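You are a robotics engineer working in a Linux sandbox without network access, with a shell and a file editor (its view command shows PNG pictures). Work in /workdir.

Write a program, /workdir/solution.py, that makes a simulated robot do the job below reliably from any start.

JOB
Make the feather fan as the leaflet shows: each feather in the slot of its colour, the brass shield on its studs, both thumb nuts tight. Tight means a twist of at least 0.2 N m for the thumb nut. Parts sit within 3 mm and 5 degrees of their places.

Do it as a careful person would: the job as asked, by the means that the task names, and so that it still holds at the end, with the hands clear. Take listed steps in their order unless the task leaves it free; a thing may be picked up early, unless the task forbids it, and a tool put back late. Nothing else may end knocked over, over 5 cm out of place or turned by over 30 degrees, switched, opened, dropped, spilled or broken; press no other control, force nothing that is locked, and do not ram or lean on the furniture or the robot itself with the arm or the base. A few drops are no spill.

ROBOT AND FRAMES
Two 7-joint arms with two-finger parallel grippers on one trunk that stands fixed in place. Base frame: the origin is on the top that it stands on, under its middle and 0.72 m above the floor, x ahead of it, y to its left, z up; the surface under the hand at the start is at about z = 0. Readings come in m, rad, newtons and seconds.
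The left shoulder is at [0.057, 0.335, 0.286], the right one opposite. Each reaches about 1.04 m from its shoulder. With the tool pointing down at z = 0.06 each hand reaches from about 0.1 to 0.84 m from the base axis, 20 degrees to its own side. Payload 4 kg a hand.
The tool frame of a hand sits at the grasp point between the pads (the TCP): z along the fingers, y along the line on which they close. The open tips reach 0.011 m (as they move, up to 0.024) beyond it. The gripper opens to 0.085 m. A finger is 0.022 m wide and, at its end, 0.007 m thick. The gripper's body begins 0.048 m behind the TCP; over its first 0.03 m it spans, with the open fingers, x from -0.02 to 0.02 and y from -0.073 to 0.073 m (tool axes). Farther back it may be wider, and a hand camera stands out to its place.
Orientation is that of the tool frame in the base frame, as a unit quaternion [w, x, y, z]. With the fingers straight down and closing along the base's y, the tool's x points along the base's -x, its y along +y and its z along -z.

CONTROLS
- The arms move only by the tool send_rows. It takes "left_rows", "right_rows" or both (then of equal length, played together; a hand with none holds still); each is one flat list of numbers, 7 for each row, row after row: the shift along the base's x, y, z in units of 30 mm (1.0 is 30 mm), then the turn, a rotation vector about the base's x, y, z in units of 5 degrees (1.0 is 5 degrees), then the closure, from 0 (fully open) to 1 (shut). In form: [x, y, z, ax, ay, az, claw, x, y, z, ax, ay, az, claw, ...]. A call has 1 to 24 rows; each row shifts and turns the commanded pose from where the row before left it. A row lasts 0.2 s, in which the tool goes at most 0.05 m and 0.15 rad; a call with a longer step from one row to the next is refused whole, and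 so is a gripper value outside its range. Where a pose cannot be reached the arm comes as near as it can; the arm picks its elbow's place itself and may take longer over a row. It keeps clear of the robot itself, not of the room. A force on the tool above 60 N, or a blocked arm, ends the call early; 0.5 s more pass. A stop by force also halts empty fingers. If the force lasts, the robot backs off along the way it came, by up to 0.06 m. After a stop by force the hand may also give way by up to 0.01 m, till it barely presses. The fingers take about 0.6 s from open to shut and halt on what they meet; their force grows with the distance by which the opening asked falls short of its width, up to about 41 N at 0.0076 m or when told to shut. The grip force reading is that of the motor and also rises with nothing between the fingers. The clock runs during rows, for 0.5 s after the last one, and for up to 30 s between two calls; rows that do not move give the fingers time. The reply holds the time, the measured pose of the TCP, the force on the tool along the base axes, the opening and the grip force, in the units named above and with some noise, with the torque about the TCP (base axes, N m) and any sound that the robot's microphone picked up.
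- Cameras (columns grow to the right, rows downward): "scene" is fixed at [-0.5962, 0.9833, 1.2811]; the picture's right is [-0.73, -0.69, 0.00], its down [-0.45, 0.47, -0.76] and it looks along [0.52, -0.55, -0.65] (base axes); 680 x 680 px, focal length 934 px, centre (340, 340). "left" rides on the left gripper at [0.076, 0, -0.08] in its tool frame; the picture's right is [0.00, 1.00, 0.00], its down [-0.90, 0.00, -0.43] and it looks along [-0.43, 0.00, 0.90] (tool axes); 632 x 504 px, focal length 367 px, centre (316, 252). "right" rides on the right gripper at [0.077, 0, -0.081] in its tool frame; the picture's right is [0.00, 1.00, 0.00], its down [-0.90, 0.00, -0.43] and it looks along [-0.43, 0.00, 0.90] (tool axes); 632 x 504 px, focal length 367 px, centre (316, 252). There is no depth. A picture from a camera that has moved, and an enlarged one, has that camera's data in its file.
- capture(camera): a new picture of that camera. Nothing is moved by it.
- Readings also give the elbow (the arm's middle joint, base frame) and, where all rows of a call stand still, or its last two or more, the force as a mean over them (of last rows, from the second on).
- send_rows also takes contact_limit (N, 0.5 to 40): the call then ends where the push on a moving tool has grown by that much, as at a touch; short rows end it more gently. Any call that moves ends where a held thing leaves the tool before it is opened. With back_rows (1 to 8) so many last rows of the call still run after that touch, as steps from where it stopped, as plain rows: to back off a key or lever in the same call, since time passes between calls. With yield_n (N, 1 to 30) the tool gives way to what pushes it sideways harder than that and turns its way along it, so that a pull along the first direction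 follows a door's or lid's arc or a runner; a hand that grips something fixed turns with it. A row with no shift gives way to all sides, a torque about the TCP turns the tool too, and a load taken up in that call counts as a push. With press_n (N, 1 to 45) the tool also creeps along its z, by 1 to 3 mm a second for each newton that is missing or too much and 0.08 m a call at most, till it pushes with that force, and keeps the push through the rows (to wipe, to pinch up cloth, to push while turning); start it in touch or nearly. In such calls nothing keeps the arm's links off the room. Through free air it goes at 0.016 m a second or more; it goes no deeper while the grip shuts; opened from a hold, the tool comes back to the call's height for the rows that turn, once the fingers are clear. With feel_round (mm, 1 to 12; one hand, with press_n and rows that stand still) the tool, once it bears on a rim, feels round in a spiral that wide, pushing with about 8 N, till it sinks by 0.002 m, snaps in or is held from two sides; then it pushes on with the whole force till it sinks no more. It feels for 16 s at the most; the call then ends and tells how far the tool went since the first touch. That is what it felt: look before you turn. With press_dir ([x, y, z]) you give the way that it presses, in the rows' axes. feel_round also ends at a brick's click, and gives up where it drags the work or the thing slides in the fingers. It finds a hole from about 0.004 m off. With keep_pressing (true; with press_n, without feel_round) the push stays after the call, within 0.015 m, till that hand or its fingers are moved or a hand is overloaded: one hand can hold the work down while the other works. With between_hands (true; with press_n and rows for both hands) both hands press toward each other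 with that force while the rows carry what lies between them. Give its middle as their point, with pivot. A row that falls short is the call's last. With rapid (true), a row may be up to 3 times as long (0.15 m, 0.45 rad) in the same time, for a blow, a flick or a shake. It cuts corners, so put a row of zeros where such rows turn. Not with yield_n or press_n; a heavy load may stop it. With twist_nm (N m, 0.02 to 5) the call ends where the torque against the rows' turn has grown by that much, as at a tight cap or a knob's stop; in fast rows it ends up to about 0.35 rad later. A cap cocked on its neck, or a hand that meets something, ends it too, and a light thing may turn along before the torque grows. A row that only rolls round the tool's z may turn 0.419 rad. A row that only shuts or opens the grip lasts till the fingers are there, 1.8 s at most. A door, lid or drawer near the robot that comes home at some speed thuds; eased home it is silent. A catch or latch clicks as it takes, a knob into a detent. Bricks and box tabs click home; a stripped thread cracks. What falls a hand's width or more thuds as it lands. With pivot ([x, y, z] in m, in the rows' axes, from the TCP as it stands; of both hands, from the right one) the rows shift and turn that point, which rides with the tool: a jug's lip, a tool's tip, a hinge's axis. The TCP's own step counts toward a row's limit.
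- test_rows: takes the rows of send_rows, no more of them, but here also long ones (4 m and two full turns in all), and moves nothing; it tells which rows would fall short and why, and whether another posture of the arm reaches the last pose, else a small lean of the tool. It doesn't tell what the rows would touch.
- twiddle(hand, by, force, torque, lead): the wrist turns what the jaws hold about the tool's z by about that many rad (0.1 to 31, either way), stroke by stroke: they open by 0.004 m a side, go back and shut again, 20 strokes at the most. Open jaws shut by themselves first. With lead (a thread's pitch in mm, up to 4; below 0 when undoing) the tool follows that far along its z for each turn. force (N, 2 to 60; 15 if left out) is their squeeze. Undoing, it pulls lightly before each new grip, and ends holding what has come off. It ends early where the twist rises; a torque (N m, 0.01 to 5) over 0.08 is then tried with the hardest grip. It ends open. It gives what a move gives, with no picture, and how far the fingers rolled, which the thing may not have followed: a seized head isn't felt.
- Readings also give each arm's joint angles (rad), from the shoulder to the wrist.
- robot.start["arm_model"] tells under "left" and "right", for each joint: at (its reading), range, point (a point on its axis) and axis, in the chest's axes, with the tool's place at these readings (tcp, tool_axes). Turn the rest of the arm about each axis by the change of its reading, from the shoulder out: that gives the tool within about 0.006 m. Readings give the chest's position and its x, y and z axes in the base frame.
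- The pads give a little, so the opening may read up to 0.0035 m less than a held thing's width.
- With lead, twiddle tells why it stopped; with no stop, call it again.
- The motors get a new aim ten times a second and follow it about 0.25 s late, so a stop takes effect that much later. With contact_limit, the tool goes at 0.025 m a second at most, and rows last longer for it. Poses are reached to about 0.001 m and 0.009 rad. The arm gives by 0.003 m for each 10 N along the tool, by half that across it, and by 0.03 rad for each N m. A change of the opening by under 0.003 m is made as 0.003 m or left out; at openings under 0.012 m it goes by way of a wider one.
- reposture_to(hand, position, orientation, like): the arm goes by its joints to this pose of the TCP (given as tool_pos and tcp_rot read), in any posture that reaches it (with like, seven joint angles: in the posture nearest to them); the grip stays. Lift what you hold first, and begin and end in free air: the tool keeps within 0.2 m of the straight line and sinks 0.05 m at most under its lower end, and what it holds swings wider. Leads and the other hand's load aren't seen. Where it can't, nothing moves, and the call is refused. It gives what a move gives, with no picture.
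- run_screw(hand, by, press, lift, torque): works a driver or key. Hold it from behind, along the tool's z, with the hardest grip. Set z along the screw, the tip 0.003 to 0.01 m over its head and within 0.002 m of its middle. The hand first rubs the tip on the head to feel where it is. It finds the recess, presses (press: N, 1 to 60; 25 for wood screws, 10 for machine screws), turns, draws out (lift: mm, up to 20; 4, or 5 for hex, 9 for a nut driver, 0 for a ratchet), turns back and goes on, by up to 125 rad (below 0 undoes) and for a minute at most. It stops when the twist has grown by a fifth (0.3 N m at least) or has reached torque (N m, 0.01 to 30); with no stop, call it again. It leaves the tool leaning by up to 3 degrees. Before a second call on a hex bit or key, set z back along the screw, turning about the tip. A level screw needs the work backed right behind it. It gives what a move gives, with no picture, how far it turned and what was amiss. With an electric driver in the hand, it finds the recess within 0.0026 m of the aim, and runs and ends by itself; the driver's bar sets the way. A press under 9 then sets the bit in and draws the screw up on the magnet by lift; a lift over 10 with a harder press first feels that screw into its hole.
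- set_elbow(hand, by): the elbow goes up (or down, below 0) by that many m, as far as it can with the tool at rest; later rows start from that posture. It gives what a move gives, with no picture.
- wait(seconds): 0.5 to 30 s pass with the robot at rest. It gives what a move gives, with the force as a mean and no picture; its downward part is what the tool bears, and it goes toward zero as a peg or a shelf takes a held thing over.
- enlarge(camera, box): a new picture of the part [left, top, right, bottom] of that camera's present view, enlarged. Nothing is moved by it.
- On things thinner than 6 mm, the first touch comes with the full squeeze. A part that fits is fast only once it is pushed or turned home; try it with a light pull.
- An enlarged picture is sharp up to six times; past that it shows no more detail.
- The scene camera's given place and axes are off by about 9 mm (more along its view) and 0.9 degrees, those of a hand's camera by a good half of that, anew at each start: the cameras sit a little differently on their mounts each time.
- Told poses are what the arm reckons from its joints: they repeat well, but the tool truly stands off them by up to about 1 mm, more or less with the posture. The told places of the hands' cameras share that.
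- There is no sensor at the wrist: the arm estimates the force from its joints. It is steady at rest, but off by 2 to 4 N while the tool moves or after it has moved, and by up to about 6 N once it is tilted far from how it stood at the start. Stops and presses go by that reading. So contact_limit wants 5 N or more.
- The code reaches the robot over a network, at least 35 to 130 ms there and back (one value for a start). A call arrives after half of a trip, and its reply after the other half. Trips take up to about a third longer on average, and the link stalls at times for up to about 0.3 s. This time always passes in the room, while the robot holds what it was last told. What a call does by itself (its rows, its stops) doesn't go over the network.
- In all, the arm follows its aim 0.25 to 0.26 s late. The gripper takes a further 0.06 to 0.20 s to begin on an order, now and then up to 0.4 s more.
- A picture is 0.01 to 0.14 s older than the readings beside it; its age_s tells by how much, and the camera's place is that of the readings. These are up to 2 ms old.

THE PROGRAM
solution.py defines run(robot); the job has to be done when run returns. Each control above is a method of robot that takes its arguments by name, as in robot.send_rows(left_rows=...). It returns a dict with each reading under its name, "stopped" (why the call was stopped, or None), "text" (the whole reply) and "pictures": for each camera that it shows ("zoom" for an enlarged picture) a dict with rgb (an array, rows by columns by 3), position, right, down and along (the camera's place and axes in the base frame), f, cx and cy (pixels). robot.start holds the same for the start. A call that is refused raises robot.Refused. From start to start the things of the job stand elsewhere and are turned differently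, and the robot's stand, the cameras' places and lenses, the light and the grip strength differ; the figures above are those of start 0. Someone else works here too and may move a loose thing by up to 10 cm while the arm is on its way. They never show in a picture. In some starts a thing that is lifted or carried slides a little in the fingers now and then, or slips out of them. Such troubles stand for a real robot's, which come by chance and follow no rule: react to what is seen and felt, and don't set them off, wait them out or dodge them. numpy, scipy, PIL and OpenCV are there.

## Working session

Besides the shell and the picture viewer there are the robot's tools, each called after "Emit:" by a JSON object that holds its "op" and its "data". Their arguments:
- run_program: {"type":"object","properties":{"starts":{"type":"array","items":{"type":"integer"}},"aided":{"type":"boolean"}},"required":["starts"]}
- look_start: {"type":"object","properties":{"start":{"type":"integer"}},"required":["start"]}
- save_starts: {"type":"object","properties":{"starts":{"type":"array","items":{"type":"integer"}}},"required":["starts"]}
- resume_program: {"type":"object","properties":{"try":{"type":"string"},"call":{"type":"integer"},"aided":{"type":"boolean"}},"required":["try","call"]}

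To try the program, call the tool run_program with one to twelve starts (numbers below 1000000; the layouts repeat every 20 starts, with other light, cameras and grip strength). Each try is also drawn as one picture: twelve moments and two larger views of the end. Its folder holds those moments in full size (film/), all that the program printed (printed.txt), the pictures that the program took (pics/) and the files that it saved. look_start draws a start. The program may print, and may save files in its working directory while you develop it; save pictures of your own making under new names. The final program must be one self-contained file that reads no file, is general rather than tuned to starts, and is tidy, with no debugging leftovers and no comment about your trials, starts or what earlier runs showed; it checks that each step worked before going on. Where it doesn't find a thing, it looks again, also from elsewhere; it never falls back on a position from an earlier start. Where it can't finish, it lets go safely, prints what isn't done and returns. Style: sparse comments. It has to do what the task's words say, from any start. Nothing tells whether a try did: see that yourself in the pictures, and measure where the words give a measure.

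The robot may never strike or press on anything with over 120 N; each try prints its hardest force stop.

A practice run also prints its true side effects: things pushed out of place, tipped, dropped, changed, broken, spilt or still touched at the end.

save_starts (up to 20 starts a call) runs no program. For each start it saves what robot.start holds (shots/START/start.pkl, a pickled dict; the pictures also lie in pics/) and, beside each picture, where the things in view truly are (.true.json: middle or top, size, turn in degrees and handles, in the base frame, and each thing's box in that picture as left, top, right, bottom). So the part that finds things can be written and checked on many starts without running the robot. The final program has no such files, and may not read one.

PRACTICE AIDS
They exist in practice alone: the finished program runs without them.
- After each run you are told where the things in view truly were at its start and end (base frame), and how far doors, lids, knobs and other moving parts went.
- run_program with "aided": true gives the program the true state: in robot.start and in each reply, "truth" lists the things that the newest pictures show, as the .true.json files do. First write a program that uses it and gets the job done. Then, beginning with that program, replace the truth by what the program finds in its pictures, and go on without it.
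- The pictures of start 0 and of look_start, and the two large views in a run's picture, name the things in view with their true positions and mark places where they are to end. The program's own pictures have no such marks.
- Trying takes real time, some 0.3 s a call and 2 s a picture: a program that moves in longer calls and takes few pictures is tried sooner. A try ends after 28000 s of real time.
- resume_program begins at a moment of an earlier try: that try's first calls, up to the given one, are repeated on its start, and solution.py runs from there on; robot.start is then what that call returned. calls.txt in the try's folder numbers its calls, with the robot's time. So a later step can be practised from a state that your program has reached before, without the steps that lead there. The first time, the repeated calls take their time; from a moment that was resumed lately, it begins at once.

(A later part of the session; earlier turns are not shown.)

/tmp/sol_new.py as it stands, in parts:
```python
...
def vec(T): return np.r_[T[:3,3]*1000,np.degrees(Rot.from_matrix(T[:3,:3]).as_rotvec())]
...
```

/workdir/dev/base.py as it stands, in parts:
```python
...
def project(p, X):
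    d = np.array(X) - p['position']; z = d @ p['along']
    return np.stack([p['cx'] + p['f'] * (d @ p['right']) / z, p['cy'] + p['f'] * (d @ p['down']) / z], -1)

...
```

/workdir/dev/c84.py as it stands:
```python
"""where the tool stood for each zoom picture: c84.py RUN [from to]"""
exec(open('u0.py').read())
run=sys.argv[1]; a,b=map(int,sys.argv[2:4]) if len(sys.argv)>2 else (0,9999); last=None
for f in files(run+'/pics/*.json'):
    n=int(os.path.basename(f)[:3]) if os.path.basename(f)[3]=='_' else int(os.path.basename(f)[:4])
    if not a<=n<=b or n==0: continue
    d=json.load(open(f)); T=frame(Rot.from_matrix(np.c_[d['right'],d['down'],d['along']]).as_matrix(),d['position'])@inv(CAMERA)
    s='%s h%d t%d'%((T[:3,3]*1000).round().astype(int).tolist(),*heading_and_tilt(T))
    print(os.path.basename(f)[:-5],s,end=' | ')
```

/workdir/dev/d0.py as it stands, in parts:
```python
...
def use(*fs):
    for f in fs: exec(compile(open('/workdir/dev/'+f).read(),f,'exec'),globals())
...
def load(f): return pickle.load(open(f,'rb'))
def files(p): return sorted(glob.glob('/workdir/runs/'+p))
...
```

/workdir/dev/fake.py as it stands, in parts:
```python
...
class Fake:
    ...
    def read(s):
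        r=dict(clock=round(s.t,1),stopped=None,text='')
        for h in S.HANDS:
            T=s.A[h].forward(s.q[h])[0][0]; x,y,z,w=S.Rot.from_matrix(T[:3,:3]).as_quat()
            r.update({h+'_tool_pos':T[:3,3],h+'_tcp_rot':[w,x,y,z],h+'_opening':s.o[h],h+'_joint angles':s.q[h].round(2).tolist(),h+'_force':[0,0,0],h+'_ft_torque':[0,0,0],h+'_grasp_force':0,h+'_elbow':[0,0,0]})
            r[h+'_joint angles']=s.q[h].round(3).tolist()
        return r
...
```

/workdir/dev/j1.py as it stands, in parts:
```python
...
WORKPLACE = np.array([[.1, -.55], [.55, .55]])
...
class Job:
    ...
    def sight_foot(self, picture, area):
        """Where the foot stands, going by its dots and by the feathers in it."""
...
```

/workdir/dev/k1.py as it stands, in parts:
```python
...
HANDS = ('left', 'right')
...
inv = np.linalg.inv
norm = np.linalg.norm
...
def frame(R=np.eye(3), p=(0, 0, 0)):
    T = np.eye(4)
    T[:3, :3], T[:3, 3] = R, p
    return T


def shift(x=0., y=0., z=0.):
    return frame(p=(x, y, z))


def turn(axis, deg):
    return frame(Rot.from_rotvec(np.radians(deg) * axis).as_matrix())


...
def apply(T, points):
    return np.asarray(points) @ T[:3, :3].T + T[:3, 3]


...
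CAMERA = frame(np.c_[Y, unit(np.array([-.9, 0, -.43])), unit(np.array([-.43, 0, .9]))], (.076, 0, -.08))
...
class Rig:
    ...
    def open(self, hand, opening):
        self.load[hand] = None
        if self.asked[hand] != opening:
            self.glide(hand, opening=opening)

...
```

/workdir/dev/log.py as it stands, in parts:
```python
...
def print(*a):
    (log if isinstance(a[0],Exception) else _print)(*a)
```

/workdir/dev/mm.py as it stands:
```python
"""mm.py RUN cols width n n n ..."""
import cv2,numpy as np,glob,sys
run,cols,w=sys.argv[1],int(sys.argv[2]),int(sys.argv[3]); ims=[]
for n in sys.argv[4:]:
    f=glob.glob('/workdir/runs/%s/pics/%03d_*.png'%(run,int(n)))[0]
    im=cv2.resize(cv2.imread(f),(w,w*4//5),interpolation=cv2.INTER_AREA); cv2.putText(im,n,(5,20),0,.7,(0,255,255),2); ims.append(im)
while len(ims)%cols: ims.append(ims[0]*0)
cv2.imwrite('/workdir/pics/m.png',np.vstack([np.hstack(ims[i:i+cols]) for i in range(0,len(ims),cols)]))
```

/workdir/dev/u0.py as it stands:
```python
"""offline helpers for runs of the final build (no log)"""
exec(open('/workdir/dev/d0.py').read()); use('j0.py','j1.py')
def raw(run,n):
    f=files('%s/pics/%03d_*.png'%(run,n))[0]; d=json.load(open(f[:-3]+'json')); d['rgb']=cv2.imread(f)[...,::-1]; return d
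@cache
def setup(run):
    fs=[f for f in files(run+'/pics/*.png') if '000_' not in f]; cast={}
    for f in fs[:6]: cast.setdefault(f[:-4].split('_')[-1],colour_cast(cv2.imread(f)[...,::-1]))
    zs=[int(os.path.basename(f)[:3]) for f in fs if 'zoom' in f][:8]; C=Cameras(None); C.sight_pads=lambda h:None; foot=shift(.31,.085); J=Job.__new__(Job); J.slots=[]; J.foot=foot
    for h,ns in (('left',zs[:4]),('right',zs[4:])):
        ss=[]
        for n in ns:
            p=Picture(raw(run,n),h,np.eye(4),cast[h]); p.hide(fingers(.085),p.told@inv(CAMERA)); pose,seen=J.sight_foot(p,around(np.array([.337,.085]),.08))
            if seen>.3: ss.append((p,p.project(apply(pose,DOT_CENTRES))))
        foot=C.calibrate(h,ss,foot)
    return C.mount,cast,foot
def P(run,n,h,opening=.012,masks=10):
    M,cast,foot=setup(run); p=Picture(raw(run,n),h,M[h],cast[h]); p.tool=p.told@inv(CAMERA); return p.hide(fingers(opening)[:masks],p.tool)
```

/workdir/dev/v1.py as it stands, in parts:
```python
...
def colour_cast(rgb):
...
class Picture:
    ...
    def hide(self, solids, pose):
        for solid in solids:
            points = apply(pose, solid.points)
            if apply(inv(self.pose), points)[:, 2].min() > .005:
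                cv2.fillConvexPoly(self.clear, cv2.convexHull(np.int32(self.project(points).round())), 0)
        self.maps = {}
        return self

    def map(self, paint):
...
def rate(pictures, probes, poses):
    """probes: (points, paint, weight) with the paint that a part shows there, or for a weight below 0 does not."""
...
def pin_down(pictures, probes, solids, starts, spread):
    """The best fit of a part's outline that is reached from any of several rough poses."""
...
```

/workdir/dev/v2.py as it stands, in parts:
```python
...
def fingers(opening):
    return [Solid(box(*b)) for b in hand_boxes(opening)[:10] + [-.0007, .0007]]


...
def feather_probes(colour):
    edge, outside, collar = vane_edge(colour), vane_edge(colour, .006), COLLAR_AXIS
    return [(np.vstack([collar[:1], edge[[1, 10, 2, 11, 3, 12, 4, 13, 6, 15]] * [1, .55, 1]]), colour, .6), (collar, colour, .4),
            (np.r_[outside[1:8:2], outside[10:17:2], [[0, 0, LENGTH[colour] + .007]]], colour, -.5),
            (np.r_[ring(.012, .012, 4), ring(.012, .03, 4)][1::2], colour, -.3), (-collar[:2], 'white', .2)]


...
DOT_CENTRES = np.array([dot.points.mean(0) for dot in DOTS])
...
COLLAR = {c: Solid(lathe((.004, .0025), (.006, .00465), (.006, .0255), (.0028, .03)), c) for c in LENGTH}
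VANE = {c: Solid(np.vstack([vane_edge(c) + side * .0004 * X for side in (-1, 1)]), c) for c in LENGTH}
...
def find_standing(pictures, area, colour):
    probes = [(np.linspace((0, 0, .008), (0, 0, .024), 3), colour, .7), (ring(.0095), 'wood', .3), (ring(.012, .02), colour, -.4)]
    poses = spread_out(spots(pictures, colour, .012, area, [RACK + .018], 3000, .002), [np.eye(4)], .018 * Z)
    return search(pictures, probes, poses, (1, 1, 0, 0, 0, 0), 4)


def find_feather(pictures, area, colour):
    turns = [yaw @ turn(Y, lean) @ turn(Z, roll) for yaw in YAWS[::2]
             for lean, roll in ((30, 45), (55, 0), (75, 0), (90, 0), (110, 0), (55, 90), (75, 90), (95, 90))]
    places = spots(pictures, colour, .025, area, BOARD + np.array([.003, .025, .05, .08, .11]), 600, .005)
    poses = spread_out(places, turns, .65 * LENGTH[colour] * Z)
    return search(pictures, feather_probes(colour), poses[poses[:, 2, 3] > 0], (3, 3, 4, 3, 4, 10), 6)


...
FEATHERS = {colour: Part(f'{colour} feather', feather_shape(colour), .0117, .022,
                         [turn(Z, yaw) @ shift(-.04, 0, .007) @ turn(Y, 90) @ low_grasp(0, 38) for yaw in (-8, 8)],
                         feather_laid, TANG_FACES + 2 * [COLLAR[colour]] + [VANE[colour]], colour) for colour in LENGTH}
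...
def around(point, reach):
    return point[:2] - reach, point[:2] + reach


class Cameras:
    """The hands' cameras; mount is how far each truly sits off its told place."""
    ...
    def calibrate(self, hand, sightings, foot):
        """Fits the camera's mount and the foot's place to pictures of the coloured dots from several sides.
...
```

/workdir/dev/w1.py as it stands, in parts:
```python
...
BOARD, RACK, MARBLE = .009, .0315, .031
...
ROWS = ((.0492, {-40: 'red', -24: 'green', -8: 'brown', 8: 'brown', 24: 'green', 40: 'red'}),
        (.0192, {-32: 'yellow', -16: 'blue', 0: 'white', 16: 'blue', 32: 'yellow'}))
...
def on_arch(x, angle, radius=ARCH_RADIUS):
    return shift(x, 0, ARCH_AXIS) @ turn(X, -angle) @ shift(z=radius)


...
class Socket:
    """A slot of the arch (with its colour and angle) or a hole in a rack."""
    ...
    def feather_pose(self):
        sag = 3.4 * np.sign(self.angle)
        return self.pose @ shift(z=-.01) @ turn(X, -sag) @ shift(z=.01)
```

View /workdir/pics/m.png

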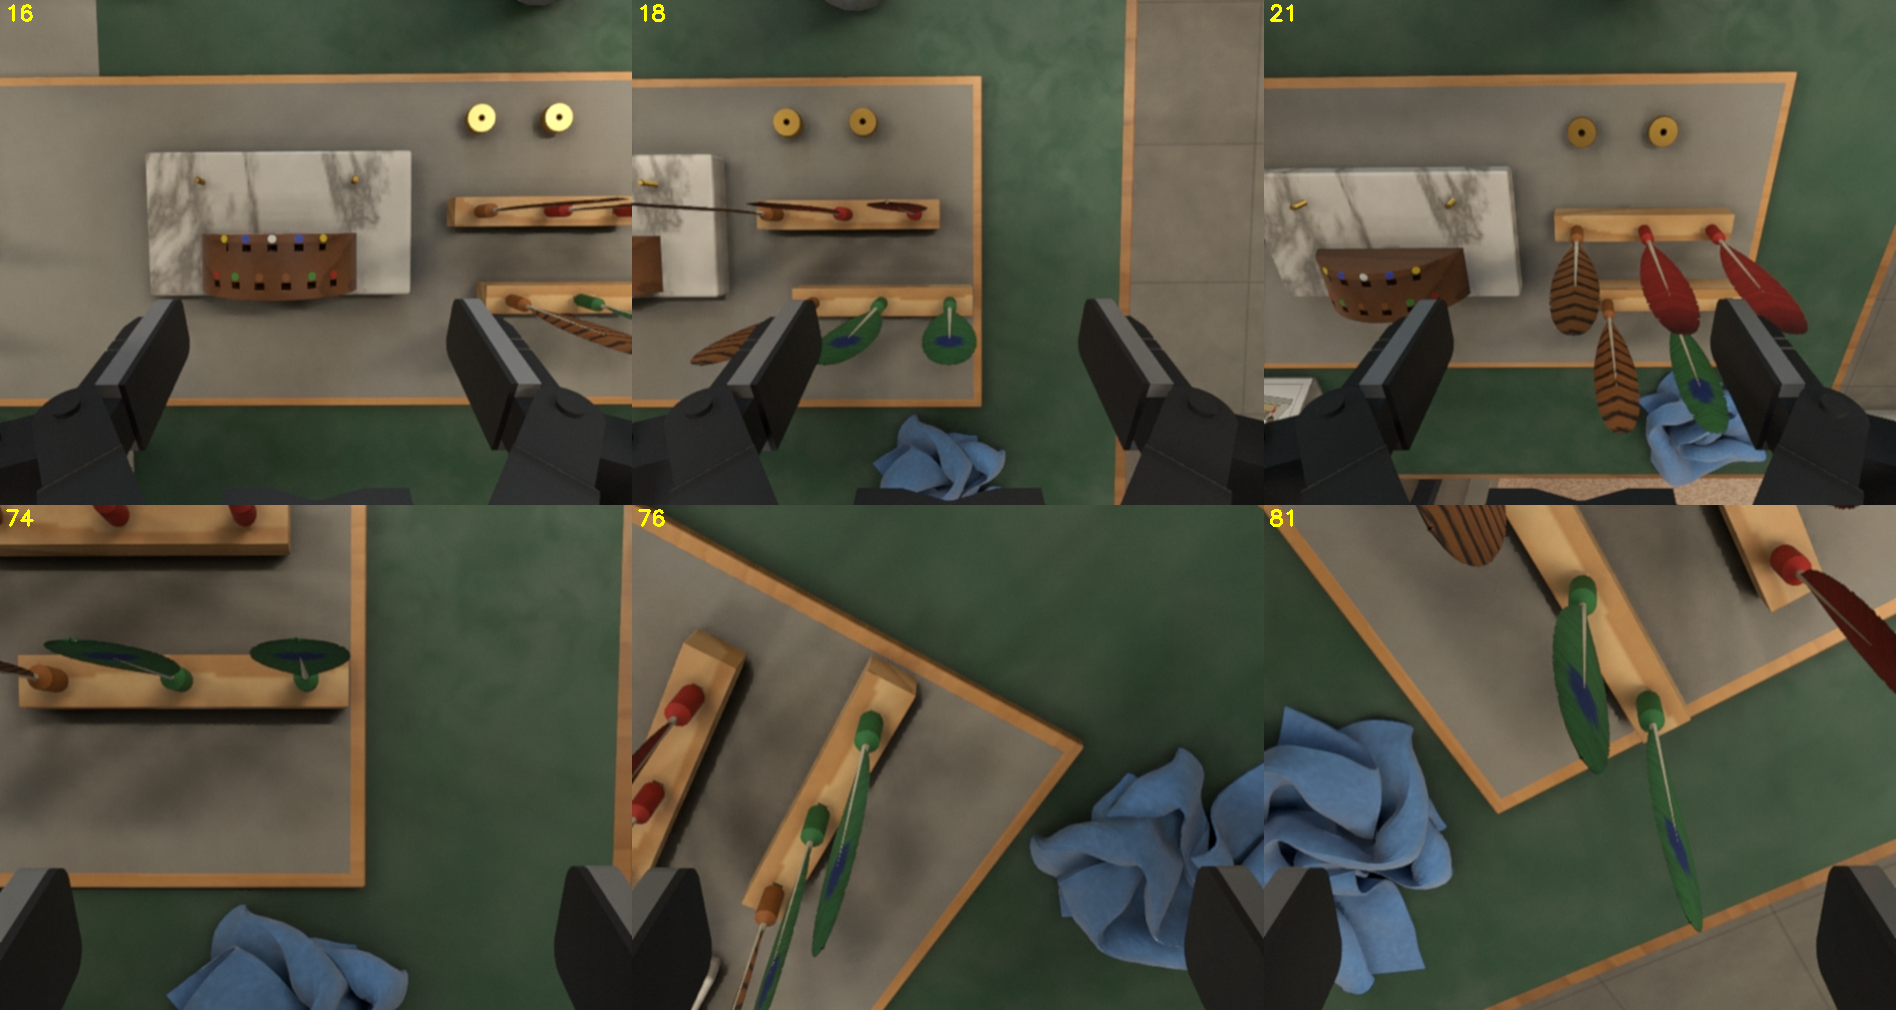

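```bash
cd /workdir/dev; cat d0.py | head -30; cat > u1.py <<'E'
"""replays the survey of a final-build run (with pad calibration) from its pictures"""
exec(open('/workdir/dev/d0.py').read()); use('j0.py','j1.py')
def pics(run): return sorted([f for f in files(run+'/pics/*.png') if '/000_' not in f],key=lambda f:int(os.path.basename(f).split('_')[0]))
def rawf(f):
    d=json.load(open(f[:-3]+'json')); d['rgb']=cv2.imread(f)[...,::-1]; return d
def raw(run,n): return rawf(files('%s/pics/%03d_*.png'%(run,n))[0])
def toolof(d): return frame(Rot.from_matrix(np.c_[d['right'],d['down'],d['along']]).as_matrix(),d['position'])@inv(CAMERA)
E
sed -n 150,170p v2.py; grep -n "^CAMERA" -A2 k1.py w1.py v2.py; cat ../runs/043_start242/pics/035_left.json
```

```text
import os; os.environ['OMP_NUM_THREADS']='1';os.environ['OPENBLAS_NUM_THREADS']='1'
import pickle,glob,sys,time
def use(*fs):
    for f in fs: exec(compile(open('/workdir/dev/'+f).read(),f,'exec'),globals())
use('k1.py','w1.py')
np.set_printoptions(precision=3,suppress=True,linewidth=200)
def load(f): return pickle.load(open(f,'rb'))
def files(p): return sorted(glob.glob('/workdir/runs/'+p))
def montage(ims,cols,sc=1):
    ims=[cv2.resize(i,(int(632*sc),int(504*sc)),interpolation=cv2.INTER_AREA) for i in ims]
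    while len(ims)%cols: ims.append(ims[0]*0)
    cv2.imwrite('/workdir/pics/m.png',np.vstack([np.hstack(ims[i:i+cols]) for i in range(0,len(ims),cols)])[...,::-1])
use('v1.py','v2.py')
from functools import cache
@cache
def cast_of(d,h):
    fs=sorted(glob.glob(d+'/shot_*survey_'+h+'.pkl')) or sorted(glob.glob(d+'/shot_*lying*.pkl'))
    return colour_cast(load(fs[0])['pic']['rgb'])
def pic(f,mount=np.eye(4)):
    s=load(f); h=s['cam']; T=s['tool'][h]
    p=Picture(s['pic'],h,mount,cast_of(os.path.dirname(f),h)).hide(fingers(s['opening'][h]),T); p.s=s; p.tool=T; return p
def draw(p,solids,pose,col=(0,255,255),im=None,gain=1.4):
    im=np.clip(p.rgb*255*gain,0,255).astype(np.uint8) if im is None else im
    for u in p.project(p.outline(solids,pose)[0]): cv2.circle(im,tuple((u*16).astype(int)),20,col,-1,cv2.LINE_AA,4)
    return im
def vec(T): return np.r_[T[:3,3]*1000,np.degrees(Rot.from_matrix(T[:3,:3]).as_rotvec())]
def rec(f):
    r=load(f); ps=[]
    for d in r['ps']:
        p=Picture.__new__(Picture); p.rgb=np.float32(cv2.imdecode(d['jpg'],1))/220; p.clear=cv2.imdecode(d['clear'],0); p.maps={}

    def __init__(self, rig):
        self.rig, self.mount, self.cast = rig, dict.fromkeys(HANDS, np.eye(4)), {}

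    def take(self, hand, at, size, masks=10):
        robot, tool = self.rig.robot, self.rig.pose(hand)
        lens = robot.start['pictures'][hand]
        whole, local = np.array(lens['rgb'].shape[1::-1]), apply(inv(tool @ CAMERA @ self.mount[hand]), at)
        half = whole / 2 * max(lens['f'] * size / abs(local[2]) / whole[0], 1 / 6)
        if half[0] < .45 * whole[0]:
            middle = np.clip(lens['f'] * local[:2] / local[2] + [lens['cx'], lens['cy']], half, whole - half)
            reply = robot.enlarge(camera=hand, box=np.r_[middle - half, middle + half].astype(int).tolist())
        else:
            reply = robot.capture(camera=hand)
        data, = reply['pictures'].values()
        if hand not in self.cast:
            self.cast[hand] = colour_cast(data['rgb'])
        return Picture(data, hand, self.mount[hand], self.cast[hand]).hide(fingers(self.rig.opening(hand))[:masks], tool)

    def calibrate(self, hand, sightings, foot):
        """Fits the camera's mount and the foot's place to pictures of the coloured dots from several sides.
k1.py:104:CAMERA = frame(np.c_[Y, unit(np.array([-.9, 0, -.43])), unit(np.array([-.43, 0, .9]))], (.076, 0, -.08))
k1.py-105-
k1.py-106-
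{"position": [0.2527, -0.0028, 0.32], "right": [-0.7632, 0.6461, 0.0017], "down": [0.5836, 0.6881, 0.4311], "along": [0.2774, 0.33, -0.9023], "f": 367.1, "cx": 316.0, "cy": 252.0, "age_s": 0.045}
```

```bash
cd /workdir/dev; cat >> u1.py <<'E'
num=lambda f:int(os.path.basename(f).split('_')[0])
class StubRig:
    def pose(s,h): return s.tool
    def opening(s,h): return .085
def surveyed(run):
    cachef='/tmp/sv_%s.pkl'%run
    fs=pics(run); cast={}
    first=[i for i,f in enumerate(fs) if 'zoom' in f][0]
    for f in fs[:first]: cast.setdefault(f[:-4].split('_')[-1],colour_cast(cv2.imread(f)[...,::-1]))
    over=[(num(f),f[:-4].split('_')[-1]) for f in fs[:first]]
    if os.path.exists(cachef): return (*load(cachef),cast,over)
    rig=StubRig(); C=Cameras(rig); foot=shift(.31,.085); J=Job.__new__(Job); J.slots=[]; J.foot=foot; i=first
    for h in HANDS:
        ss=[]
        while 'zoom' in fs[i]:
            d=rawf(fs[i]); i+=1
            p=Picture(d,h,np.eye(4),cast[h]).hide(fingers(.085),toolof(d)); pose,seen=J.sight_foot(p,around(np.array([.337,.085]),.08))
            if seen>.3: ss.append((p,p.project(apply(pose,DOT_CENTRES))))
        d=rawf(fs[i]); i+=1; rig.tool=toolof(d)
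        C.take=lambda hand,*a,**k:Picture(d,hand,C.mount[hand],cast[hand])
        foot=C.calibrate(h,ss,foot)
    pickle.dump((C.mount,foot),open(cachef,'wb'))
    return C.mount,foot,cast,over
surveyed=cache(surveyed)
def P(run,n,h,opening=.085,masks=10):
    M,foot,cast,_=surveyed(run); d=raw(run,n); p=Picture(d,h,M[h],cast[h]); p.tool=toolof(d); return p.hide(fingers(opening)[:masks],p.tool)
TRUE=[(.3,.265,'brown'),(.3,.327,'red'),(.3,.389,'red'),(.38,.295,'brown'),(.38,.357,'green'),(.38,.419,'green'),(.3,-.235,'blue'),(.3,-.297,'yellow'),(.3,-.359,'blue'),(.38,-.265,'yellow'),(.38,-.327,'white')]
E
cat > c118.py <<'E'
exec(open('/workdir/dev/u1.py').read())
slots=[c for x,row in ROWS for c in row.values()]
for s in map(int,sys.argv[1:]):
    run='043_start%d'%s; ps=[P(run,n,h) for n,h in surveyed(run)[3]]; out=[]
    for colour,n in Counter(slots).items():
        f=find_standing(ps,WORKPLACE,colour)
        for k,(score,T) in enumerate(f[:n+1]):
            d=min((norm(T[:2,3]-(x,y)),y) for x,y,c in TRUE if c==colour)
            out.append('%s%s %.2f'%(colour[:2],'%d/%.0f'%(d[1]*1000,d[0]*1000) if d[0]<.012 else '?',score))
        for p,(score,T) in product(ps,f[:n]):
            if score>.65: p.hide([VANE[colour]],T)
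    print(s,' '.join(out),flush=True)
E
(python c118.py 236 237 238 239 240 241 > /tmp/a.txt 2>&1 &) ; python c118.py 242 243 244 245 246 247; sleep 8; cat /tmp/a.txt
```

```text
242 re327/1 0.90 re389/2 0.88 re? 0.41 gr357/2 0.87 gr419/2 0.59 gr? 0.51 br295/3 0.89 br265/1 0.89 br? 0.58 ye-265/3 0.91 ye-297/2 0.89 ye? 0.53 bl-235/1 0.88 bl-359/1 0.88 bl? 0.46 wh-327/2 0.87 wh? 0.58
243 re327/0 0.88 re389/2 0.85 re? 0.43 gr357/2 0.87 gr419/3 0.71 gr? 0.63 br265/3 0.89 br295/3 0.86 br? 0.56 ye-297/1 0.88 ye-265/4 0.87 ye? 0.50 bl-359/3 0.91 bl-235/3 0.89 bl? 0.51 wh-327/2 0.84 wh? 0.54
244 re389/2 0.85 re327/2 0.85 re? 0.39 gr357/1 0.87 gr419/2 0.69 gr? 0.68 br265/3 0.92 br295/3 0.86 br? 0.59 ye-265/3 0.94 ye-297/1 0.88 ye? 0.56 bl-235/1 0.87 bl-359/2 0.87 bl? 0.42 wh-327/1 0.88 wh? 0.53
245 re327/1 0.89 re389/2 0.86 re? 0.44 gr357/2 0.86 gr419/2 0.69 gr? 0.50 br265/1 0.88 br295/4 0.85 br? 0.58 ye-265/3 0.90 ye-297/1 0.89 ye? 0.55 bl-235/3 0.88 bl-359/2 0.88 bl? 0.50 wh-327/1 0.87 wh? 0.54
246 re327/1 0.89 re389/2 0.89 re? 0.40 gr357/1 0.87 gr419/1 0.65 gr? 0.53 br265/1 0.88 br295/1 0.86 br? 0.60 ye-297/3 0.87 ye-265/3 0.87 ye? 0.48 bl-235/2 0.88 bl-359/2 0.87 bl? 0.51 wh-327/4 0.83 wh? 0.56
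247 re389/3 0.91 re327/2 0.83 re? 0.44 gr357/1 0.88 gr419/4 0.87 gr? 0.53 br265/5 0.89 br295/2 0.82 br? 0.60 ye-265/4 0.90 ye-297/2 0.88 ye? 0.52 bl-359/1 0.88 bl-235/1 0.87 bl? 0.58 wh-327/5 0.86 wh? 0.53
236 re327/1 0.89 re389/2 0.87 re? 0.44 gr357/1 0.87 gr419/2 0.67 gr? 0.50 br265/3 0.92 br295/3 0.87 br? 0.55 ye-265/3 0.91 ye-297/2 0.88 ye? 0.51 bl-359/2 0.89 bl-235/0 0.88 bl? 0.48 wh-327/1 0.88 wh? 0.53
237 re327/2 0.89 re389/1 0.86 re? 0.38 gr357/1 0.85 gr419/2 0.64 gr? 0.51 br295/3 0.86 br265/1 0.86 br? 0.67 ye-297/3 0.89 ye-265/5 0.87 ye? 0.53 bl-235/3 0.88 bl-359/1 0.87 bl? 0.55 wh-327/4 0.86 wh? 0.54
238 re327/3 0.86 re389/1 0.85 re? 0.42 gr357/1 0.86 gr419/2 0.63 gr? 0.61 br265/4 0.89 br295/3 0.81 br? 0.59 ye-265/5 0.89 ye-297/3 0.89 ye? 0.50 bl-359/1 0.88 bl-235/2 0.86 bl? 0.56 wh-327/5 0.87 wh? 0.57
239 re327/2 0.89 re389/1 0.88 re? 0.42 gr357/2 0.87 gr? 0.70 gr419/3 0.68 br265/2 0.90 br295/1 0.89 br? 0.60 ye-297/3 0.89 ye-265/4 0.87 ye? 0.52 bl-235/3 0.88 bl-359/1 0.88 bl? 0.45 wh-327/3 0.88 wh? 0.58
240 re389/1 0.90 re327/1 0.89 re? 0.44 gr357/1 0.88 gr419/2 0.69 gr? 0.48 br265/2 0.89 br295/1 0.86 br? 0.59 ye-265/4 0.91 ye-297/2 0.88 ye? 0.57 bl-359/1 0.88 bl-235/2 0.88 bl? 0.56 wh-327/4 0.88 wh? 0.63
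241 re327/2 0.88 re389/3 0.86 re? 0.40 gr357/0 0.88 gr419/3 0.86 gr? 0.61 br265/4 0.89 br295/4 0.87 br? 0.59 ye-265/5 0.90 ye-297/4 0.88 ye? 0.51 bl-235/3 0.88 bl-359/1 0.87 bl? 0.42 wh-327/3 0.88 wh? 0.58
```

```bash
cd /workdir/dev; sed -n 223,243p v1.py; cat > c119.py <<'E'
exec(open('/workdir/dev/u1.py').read())
run='043_start242'; colour='green'
holes=[Socket(shift(x,y,RACK),holds=c) for x,y,c in TRUE if y!=.419]
foot=surveyed(run)[1]
slots=[Socket(foot@on_arch(x,a),c,a) for x,row in ROWS for a,c in row.items()]
def L(n):
    p=P(run,n,'left')
    for s in holes: p.hide([COLLAR[s.holds],VANE[s.holds]],s.feather_pose())
    return p
ims=[]
for ns in ((63,65,68),(131,133,135),(185,187,189)):
    print(ns,[(round(s,2),vec(T)[:2]) for s,T in find_standing([L(n) for n in ns],around(np.array([.33,.27]),.35),colour)])
for ns in ((74,76,81),(84,86,89),(140,142,146),(191,194,196)):
    ps=[L(n) for n in ns]; T=shift(.38,.419,RACK); middle=apply(T,.05*Z)
    found=find_feather(ps,around(middle,.1),colour)[:4]
    print(ns,'standing',[(round(s,2),vec(T)[:2]) for s,T in find_standing(ps,around(middle,.1),colour)][:2])
    for name,st in (('found',[T for _,T in found]),('true',[T])):
        starts=[T@turn(Z,roll) for T in st for roll in range(0,180,30)]
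        pose,seen=pin_down(ps,feather_probes(colour),FEATHERS[colour].look,starts,(3,3,3,3,3,6))
        r=rate(ps,feather_probes(colour),[pose])[0]
        print('   ',name,vec(pose),round(seen,3),round(r,3),round(seen+r/4,3))
E
python c119.py
```

```text
def search(pictures, probes, poses, spread, n):
    """The n best places for a part, with their scores, starting from many poses."""
    random, found = np.random.default_rng(0), []
    spread, middle = np.array(spread) * np.repeat([.001, np.pi / 180], 3), probes[0][0].mean(0)
    ends = np.c_[probes[0][0][[0, -1]], np.ones(2)].T
    apart = lambda a, b: norm((a - b)[..., :3, :] @ ends, axis=-2).max(-1) > .015
    poses = poses[np.argsort(-rate(pictures, probes, poses))] if len(poses) else poses
    while len(poses) and len(found) < 2 * n + 4:
        best, poses = poses[0], poses[apart(poses, poses[0])]
        for scale in .8 ** np.arange(8):
            change = random.normal(0, scale * spread, (200, 6)) * (np.arange(200) > 0)[:, None]
            trials = np.tile(np.eye(4), (200, 1, 1))
            trials[:, :3, :3] = Rot.from_rotvec(change[:, 3:]).as_matrix()
            trials[:, :3, 3] = change[:, :3] + middle - trials[:, :3, :3] @ middle
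            scores = rate(pictures, probes, best @ trials)
            best = best @ trials[scores.argmax()]
        found.append((scores.max(), best))
    found.sort(key=lambda entry: -entry[0])
    return [(score, T) for i, (score, T) in enumerate(found) if all(apart(T, better) for _, better in found[:i])][:n]


(63, 65, 68) [(np.float64(0.58), array([378.188, 419.197])), (np.float64(0.51), array([396.246, 408.878])), (np.float64(0.48), array([398.297, 431.844])), (np.float64(0.44), array([415.88 , 437.542]))]
(131, 133, 135) [(np.float64(0.58), array([377.71 , 420.143])), (np.float64(0.53), array([395.002, 410.82 ])), (np.float64(0.47), array([397.757, 432.147])), (np.float64(0.44), array([414.937, 437.991]))]
(185, 187, 189) [(np.float64(0.58), array([378.199, 420.521])), (np.float64(0.52), array([396.258, 408.571])), (np.float64(0.48), array([397.976, 431.466])), (np.float64(0.44), array([416.201, 437.344]))]
(74, 76, 81) standing [(np.float64(0.85), array([382.434, 420.324])), (np.float64(0.55), array([390.014, 390.913]))]
    found [393.771 371.591  17.232 -12.03   29.585 165.295] 0.131 0.239 0.19
    true [379.605 419.738  31.247   0.236   0.231  -0.293] 0.303 0.609 0.455
(84, 86, 89) standing [(np.float64(0.9), array([377.583, 417.653])), (np.float64(0.47), array([395.477, 377.779]))]
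    found [380.185 418.823  33.09    5.057  20.057 148.651] 0.137 0.198 0.187
    true [380.672 418.477  31.145  -0.327  -0.227   0.813] 0.301 0.561 0.441
(140, 142, 146) standing [(np.float64(0.83), array([383.204, 420.923])), (np.float64(0.5), array([393.56, 398.15]))]
    found [378.463 424.139  38.901 112.912   8.107  29.08 ] 0.125 0.262 0.19
    true [380.452 419.64   30.25    0.012  -0.003   0.574] 0.316 0.58 0.461
(191, 194, 196) standing [(np.float64(0.89), array([378.515, 421.643])), (np.float64(0.47), array([394.139, 380.619]))]
    found [377.749 423.883  50.203 121.756  10.324  31.037] 0.136 0.254 0.199
    true [380.847 419.551  31.79   -0.093  -0.304   0.849] 0.305 0.605 0.456
```

```bash
cd /workdir/dev; python c84.py 043_start245 150 660; echo; echo; python c84.py 043_start239 50 330
```

```text
151_zoom [375, 208, 148] h-100 t65 | 153_zoom [364, 155, 117] h-101 t66 | 154_zoom [364, 155, 117] h-101 t66 | 162_zoom [363, 153, 116] h-101 t67 | 164_zoom [364, 152, 117] h-101 t68 | 165_zoom [364, 152, 117] h-101 t68 | 173_zoom [363, 151, 117] h-102 t68 | 175_zoom [364, 155, 115] h-101 t69 | 176_zoom [365, 155, 115] h-101 t69 | 185_zoom [374, 206, 138] h-100 t64 | 189_zoom [344, 340, 147] h-163 t29 | 195_zoom [405, 216, 145] h-126 t54 | 198_zoom [376, 177, 106] h-125 t55 | 199_zoom [376, 177, 106] h-125 t55 | 204_zoom [375, 182, 105] h-125 t55 | 205_zoom [375, 182, 105] h-125 t55 | 211_zoom [402, 222, 144] h-126 t54 | 215_zoom [390, -210, 136] h-104 t41 | 222_zoom [314, 320, 136] h-103 t41 | 225_zoom [304, 284, 87] h-103 t42 | 226_zoom [304, 284, 87] h-103 t42 | 232_zoom [316, 332, 135] h-103 t41 | 238_zoom [266, 230, 143] h45 t34 | 244_zoom [295, 154, 183] h-12 t24 | 246_zoom [316, 144, 126] h-10 t23 | 247_zoom [316, 144, 127] h-10 t23 | 254_zoom [293, 160,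 181] h-11 t24 | 259_zoom [343, -220, 147] h-164 t30 | 274_zoom [329, 86, 259] h179 t21 | 277_right [348, -420, 259] h179 t22 | 279_right [348, -119, 259] h-179 t21 | 281_right [242, -269, 265] h63 t0 | 286_left [346, 120, 289] h179 t22 | 288_left [348, 420, 258] h179 t22 | 290_left [242, 270, 265] h-161 t0 | 294_right [364, -293, 259] h179 t21 | 298_right [363, -133, 259] h179 t22 | 303_right [257, -213, 265] h171 t0 | 305_zoom [398, -252, 253] h-179 t21 | 307_zoom [337, -182, 237] h-58 t4 | 310_zoom [337, -323, 238] h57 t4 | 315_zoom [310, -195, 130] h-42 t61 | 333_right [223, -82, 259] h179 t22 | 335_right [117, -162, 265] h154 t0 | 337_right [161, -85, 265] h-107 t0 | 339_zoom [286, -168, 234] h-179 t21 | 341_zoom [225, -97, 219] h-61 t4 | 344_zoom [225, -238, 219] h57 t4 | 349_zoom [276, -167, 126] h-179 t47 | 366_zoom [331, 95, 259] h179 t21 | 369_right [482, -287, 259] h179 t22 | 371_right [482, -126, 259] h179 t22 | 374_right [375, -206, 265] h168 t0 | 376_zoom [427, -111, 233] h-179 t21 | 378_zoom [355, -22, 257] h-62 t4 | 380_zoom [366, -181, 219] h59 t5 | 386_zoom [399, -120, 126] h55 t48 | 394_zoom [362, 347, 136] h-179 t45 | 396_zoom [323, 345, 88] h179 t44 | 397_zoom [323, 345, 88] h179 t44 | 405_zoom [362, 337, 131] h-179 t44 | 410_zoom [262, -277, 151] h-14 t24 | 416_zoom [292, 1, 177] h43 t34 | 418_zoom [315, 24, 125] h43 t37 | 419_zoom [315, 24, 125] h43 t37 | 424_zoom [313, 23, 125] h44 t37 | 425_zoom [313, 23, 125] h44 t37 | 431_zoom [293, 4, 174] h43 t34 | 439_zoom [266, 311, 143] h45 t35 | 446_zoom [296, 112, 196] h21 t25 | 448_zoom [320, 118, 138] h27 t25 | 449_zoom [320, 118, 138] h27 t25 | 455_zoom [295, 112, 196] h22 t25 | 459_zoom [424, -326, 147] h166 t30 | 465_zoom [428, -259, 147] h166 t30 | 468_zoom [401, -253, 93] h165 t28 | 469_zoom [401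, -253, 93] h165 t28 | 475_zoom [428, -266, 146] h165 t29 | 480_zoom [344, -260, 150] h16 t25 | 487_zoom [293, 84, 200] h15 t25 | 489_zoom [315, 89, 142] h17 t24 | 490_zoom [315, 89, 142] h17 t24 | 496_zoom [291, 84, 198] h14 t24 | 502_zoom [291, 82, 202] h16 t24 | 504_zoom [315, 89, 141] h17 t27 | 505_zoom [315, 89, 142] h17 t27 | 513_zoom [292, 84, 193] h15 t24 | 518_zoom [291, 81, 201] h16 t24 | 520_zoom [316, 91, 142] h17 t26 | 521_zoom [315, 90, 142] h17 t26 | 529_zoom [291, 84, 193] h14 t24 | 537_zoom [265, -227, 151] h17 t25 | 539_zoom [288, -220, 93] h17 t25 | 540_zoom [288, -220, 93] h17 t25 | 554_zoom [331, 95, 259] h179 t21 | 557_right [363, -220, 259] h179 t21 | 559_right [362, -59, 259] h-179 t21 | 562_right [256, -140, 265] h52 t0 | 564_zoom [345, -146, 232] h179 t22 | 566_zoom [284, -76, 218] h-59 t4 | 568_zoom [284, -216, 218] h59 t4 | 573_zoom [312, -148, 126] h1 t48 | 582_zoom [365, 338, 136] h-179 t44 | 584_zoom [325, 337, 89] h-178 t44 | 585_zoom [325, 338, 89] h-178 t44 | 591_zoom [364, 336, 134] h-179 t44 | 595_zoom [349, -358, 147] h166 t29 | 601_zoom [426, -266, 146] h165 t30 | 603_zoom [398, -260, 92] h165 t29 | 604_zoom [398, -261, 92] h165 t29 | 610_zoom [428, -267, 148] h165 t29 | 616_zoom [338, -245, 146] h-13 t29 | 623_zoom [288, 54, 193] h13 t29 | 625_zoom [314, 62, 135] h12 t30 | 626_zoom [314, 61, 136] h12 t30 | 632_zoom [287, 54, 191] h13 t29 | 636_zoom [348, 326, 147] h165 t30 | 642_zoom [426, 356, 147] h165 t29 | 644_zoom [399, 363, 91] h167 t27 | 645_zoom [399, 363, 91] h167 t27 | 651_zoom [425, 354, 144] h166 t29 | 658_zoom [338, 355, 147] h15 t29 | 

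050_right [311, 53, 241] h-33 t0 | 055_zoom [283, 442, 136] h-74 t42 | 064_zoom [343, 12, 178] h-5 t10 | 066_zoom [354, 17, 119] h-7 t9 | 067_zoom [354, 17, 119] h-7 t9 | 074_zoom [342, 10, 178] h-5 t10 | 078_zoom [421, 429, 147] h-164 t29 | 086_zoom [402, 19, 185] h154 t32 | 088_zoom [375, 35, 131] h156 t32 | 089_zoom [375, 35, 131] h156 t32 | 096_zoom [400, 19, 185] h153 t32 | 100_zoom [422, 305, 147] h-165 t29 | 106_zoom [402, 70, 197] h-179 t28 | 109_zoom [377, 72, 139] h-177 t28 | 110_zoom [376, 72, 140] h-177 t28 | 116_zoom [401, 71, 197] h-179 t28 | 119_zoom [343, 275, 147] h-164 t29 | 125_zoom [402, 123, 192] h-152 t32 | 127_zoom [376, 108, 138] h-152 t32 | 128_zoom [376, 108, 138] h-152 t32 | 135_zoom [402, 123, 193] h-152 t32 | 139_zoom [391, 413, 136] h-105 t41 | 145_zoom [373, 207, 148] h-101 t65 | 147_zoom [363, 154, 118] h-100 t66 | 148_zoom [363, 154, 118] h-100 t66 | 155_zoom [371, 206, 149] h-100 t65 | 158_zoom [341, 337, 147] h-164 t30 | 165_zoom [403, 215, 144] h-126 t54 | 167_zoom [377, 175, 106] h-126 t53 | 168_zoom [377, 175, 106] h-126 t53 | 175_zoom [401, 217, 145] h-126 t54 | 180_zoom [389, -211, 136] h-104 t41 | 189_zoom [312, 319, 136] h-104 t41 | 191_zoom [302, 284, 89] h-102 t41 | 192_zoom [302, 284, 89] h-102 t41 | 197_zoom [302, 286, 90] h-102 t40 | 198_zoom [302, 286, 89] h-102 t40 | 203_zoom [301, 281, 89] h-101 t41 | 204_zoom [301, 281, 89] h-101 t41 | 210_zoom [302, 286, 90] h-101 t41 | 211_zoom [302, 286, 90] h-101 t41 | 214_zoom [309, 319, 138] h-102 t41 | 216_zoom [303, 283, 89] h-103 t43 | 217_zoom [303, 283, 90] h-103 t43 | 226_zoom [308, 318, 133] h-101 t41 | 232_zoom [326, 85, 259] h179 t21 | 237_zoom [263, 229, 143] h44 t34 | 243_zoom [293, 153, 183] h-12 t24 | 245_zoom [315, 142, 127] h-14 t24 | 246_zoom [314, 143, 127] h-14 t24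 | 253_zoom [293, 152, 182] h-13 t24 | 258_zoom [342, -222, 147] h-164 t30 | 266_zoom [423, 369, 147] h-164 t30 | 268_zoom [396, 360, 91] h-163 t30 | 269_zoom [396, 360, 91] h-163 t30 | 275_zoom [424, 369, 145] h-164 t29 | 280_zoom [339, 344, 150] h15 t25 | 287_zoom [289, 127, 196] h-20 t25 | 289_zoom [311, 117, 139] h-17 t25 | 290_zoom [311, 118, 139] h-17 t25 | 297_zoom [290, 128, 194] h-19 t25 | 302_zoom [262, -262, 143] h-44 t35 | 309_zoom [292, 17, 183] h12 t24 | 311_zoom [316, 26, 126] h13 t23 | 312_zoom [316, 26, 126] h13 t23 | 318_zoom [292, 16, 180] h14 t24 | 324_zoom [421, -338, 147] h165 t30 | 
```

```bash
cd /workdir/dev; sed -n 255,275p ../runs/043_start245/calls.txt | tr '\n' ';'; python mm.py 043_start245 3 632 259 496 513 529 539 540; grep -n "def pull" -B2 -A16 k1.py; grep -n "def send" -A45 k1.py
```

```text
255 537.6 s capture;256 544.9 s reposture_to;257 550.0 s reposture_to;258 555.0 s reposture_to;259 555.0 s capture;260 559.4 s reposture_to;261 564.8 s reposture_to;262 568.0 s reposture_to;263 568.1 s capture;264 576.4 s reposture_to;265 576.4 s enlarge;266 580.2 s reposture_to;267 580.3 s enlarge;268 591.0 s reposture_to;269 591.0 s enlarge;270 601.2 s send_rows;271 605.2 s reposture_to;272 610.5 s reposture_to;273 612.5 s reposture_to;274 612.6 s enlarge;275 614.8 s send_rows;375-        return any(self.glide(hand, goal, step=.0015, contact_limit=limit) for limit in (6, 7))
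376-
377:    def pull(self, hand, goal):
378-        """Draws the load out of a socket by light tugs. It can bind there, and a hard pull would move the board."""
379-        if not any(self.glide(hand, goal, step=.008, contact_limit=limit) for limit in (10, 10, 10, 12, 12, 14)):
380-            raise Mishap(f'the {self.load[hand].part.name} sticks')
381-
382-    def open(self, hand, opening):
383-        self.load[hand] = None
384-        if self.asked[hand] != opening:
385-            self.glide(hand, opening=opening)
386-
387-    def seize(self, hand, part, pose, grasp):
388-        if norm((pose @ grasp - self.pose(hand))[:3, 3]) > .005:
389-            raise Mishap(f'the {hand} hand does not get to the {part.name}')
390-        self.glide(hand, opening=0)
391-        if abs(self.opening(hand) - part.width) > .002:
392-            raise Mishap(f'the {hand} hand missed the {part.name}')
393-        self.load[hand] = Load(part, inv(self.pose(hand)) @ pose, self.opening(hand))
352:    def send(self, hand, rows, **options):
353-        claw = np.clip(1 - self.asked[hand] / .085, 0, 1)
354-        for i in range(0, len(rows), 24):
355-            flat = [float(v) for row in rows[i:i + 24] for v in (*row, claw)]
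356-            self.take_in(self.robot.send_rows(**{hand + '_rows': flat}, **options), may_stop=bool(options))
357-            if self.state['stopped']:
358-                return False
359-        return True
360-
361-    def glide(self, hand, *poses, step=.015, opening=None, **options):
362-        """Sets the opening, then goes on straight lines through the poses; False if the move was stopped."""
363-        rows, here = [], self.pose(hand)
364-        if opening is not None:
365-            self.asked[hand], rows = opening, [np.zeros(6)]
366-        for T in poses:
367-            move, spin = T[:3, 3] - here[:3, 3], Rot.from_matrix(T[:3, :3] @ here[:3, :3].T).as_rotvec()
368-            n = int(max(norm(move) / step, norm(spin) / .145)) + 1
369-            rows += [np.r_[move / .03, spin / np.radians(5)] / n] * n
370-            here = T
371-        return self.send(hand, rows, **options)
372-
373-    def reach_for(self, hand, goal):
374-        """Creeps toward the goal; False if it touches first. The force reading wavers, so a touch has to be felt twice."""
375-        return any(self.glide(hand, goal, step=.0015, contact_limit=limit) for limit in (6, 7))
376-
377-    def pull(self, hand, goal):
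378-        """Draws the load out of a socket by light tugs. It can bind there, and a hard pull would move the board."""
379-        if not any(self.glide(hand, goal, step=.008, contact_limit=limit) for limit in (10, 10, 10, 12, 12, 14)):
380-            raise Mishap(f'the {self.load[hand].part.name} sticks')
381-
382-    def open(self, hand, opening):
383-        self.load[hand] = None
384-        if self.asked[hand] != opening:
385-            self.glide(hand, opening=opening)
386-
387-    def seize(self, hand, part, pose, grasp):
388-        if norm((pose @ grasp - self.pose(hand))[:3, 3]) > .005:
389-            raise Mishap(f'the {hand} hand does not get to the {part.name}')
390-        self.glide(hand, opening=0)
391-        if abs(self.opening(hand) - part.width) > .002:
392-            raise Mishap(f'the {hand} hand missed the {part.name}')
393-        self.load[hand] = Load(part, inv(self.pose(hand)) @ pose, self.opening(hand))
394-
395-    def move(self, hand, by, step=.008, **options):
396-        return self.glide(hand, shift(*by) @ self.pose(hand), step=step, **options)
```

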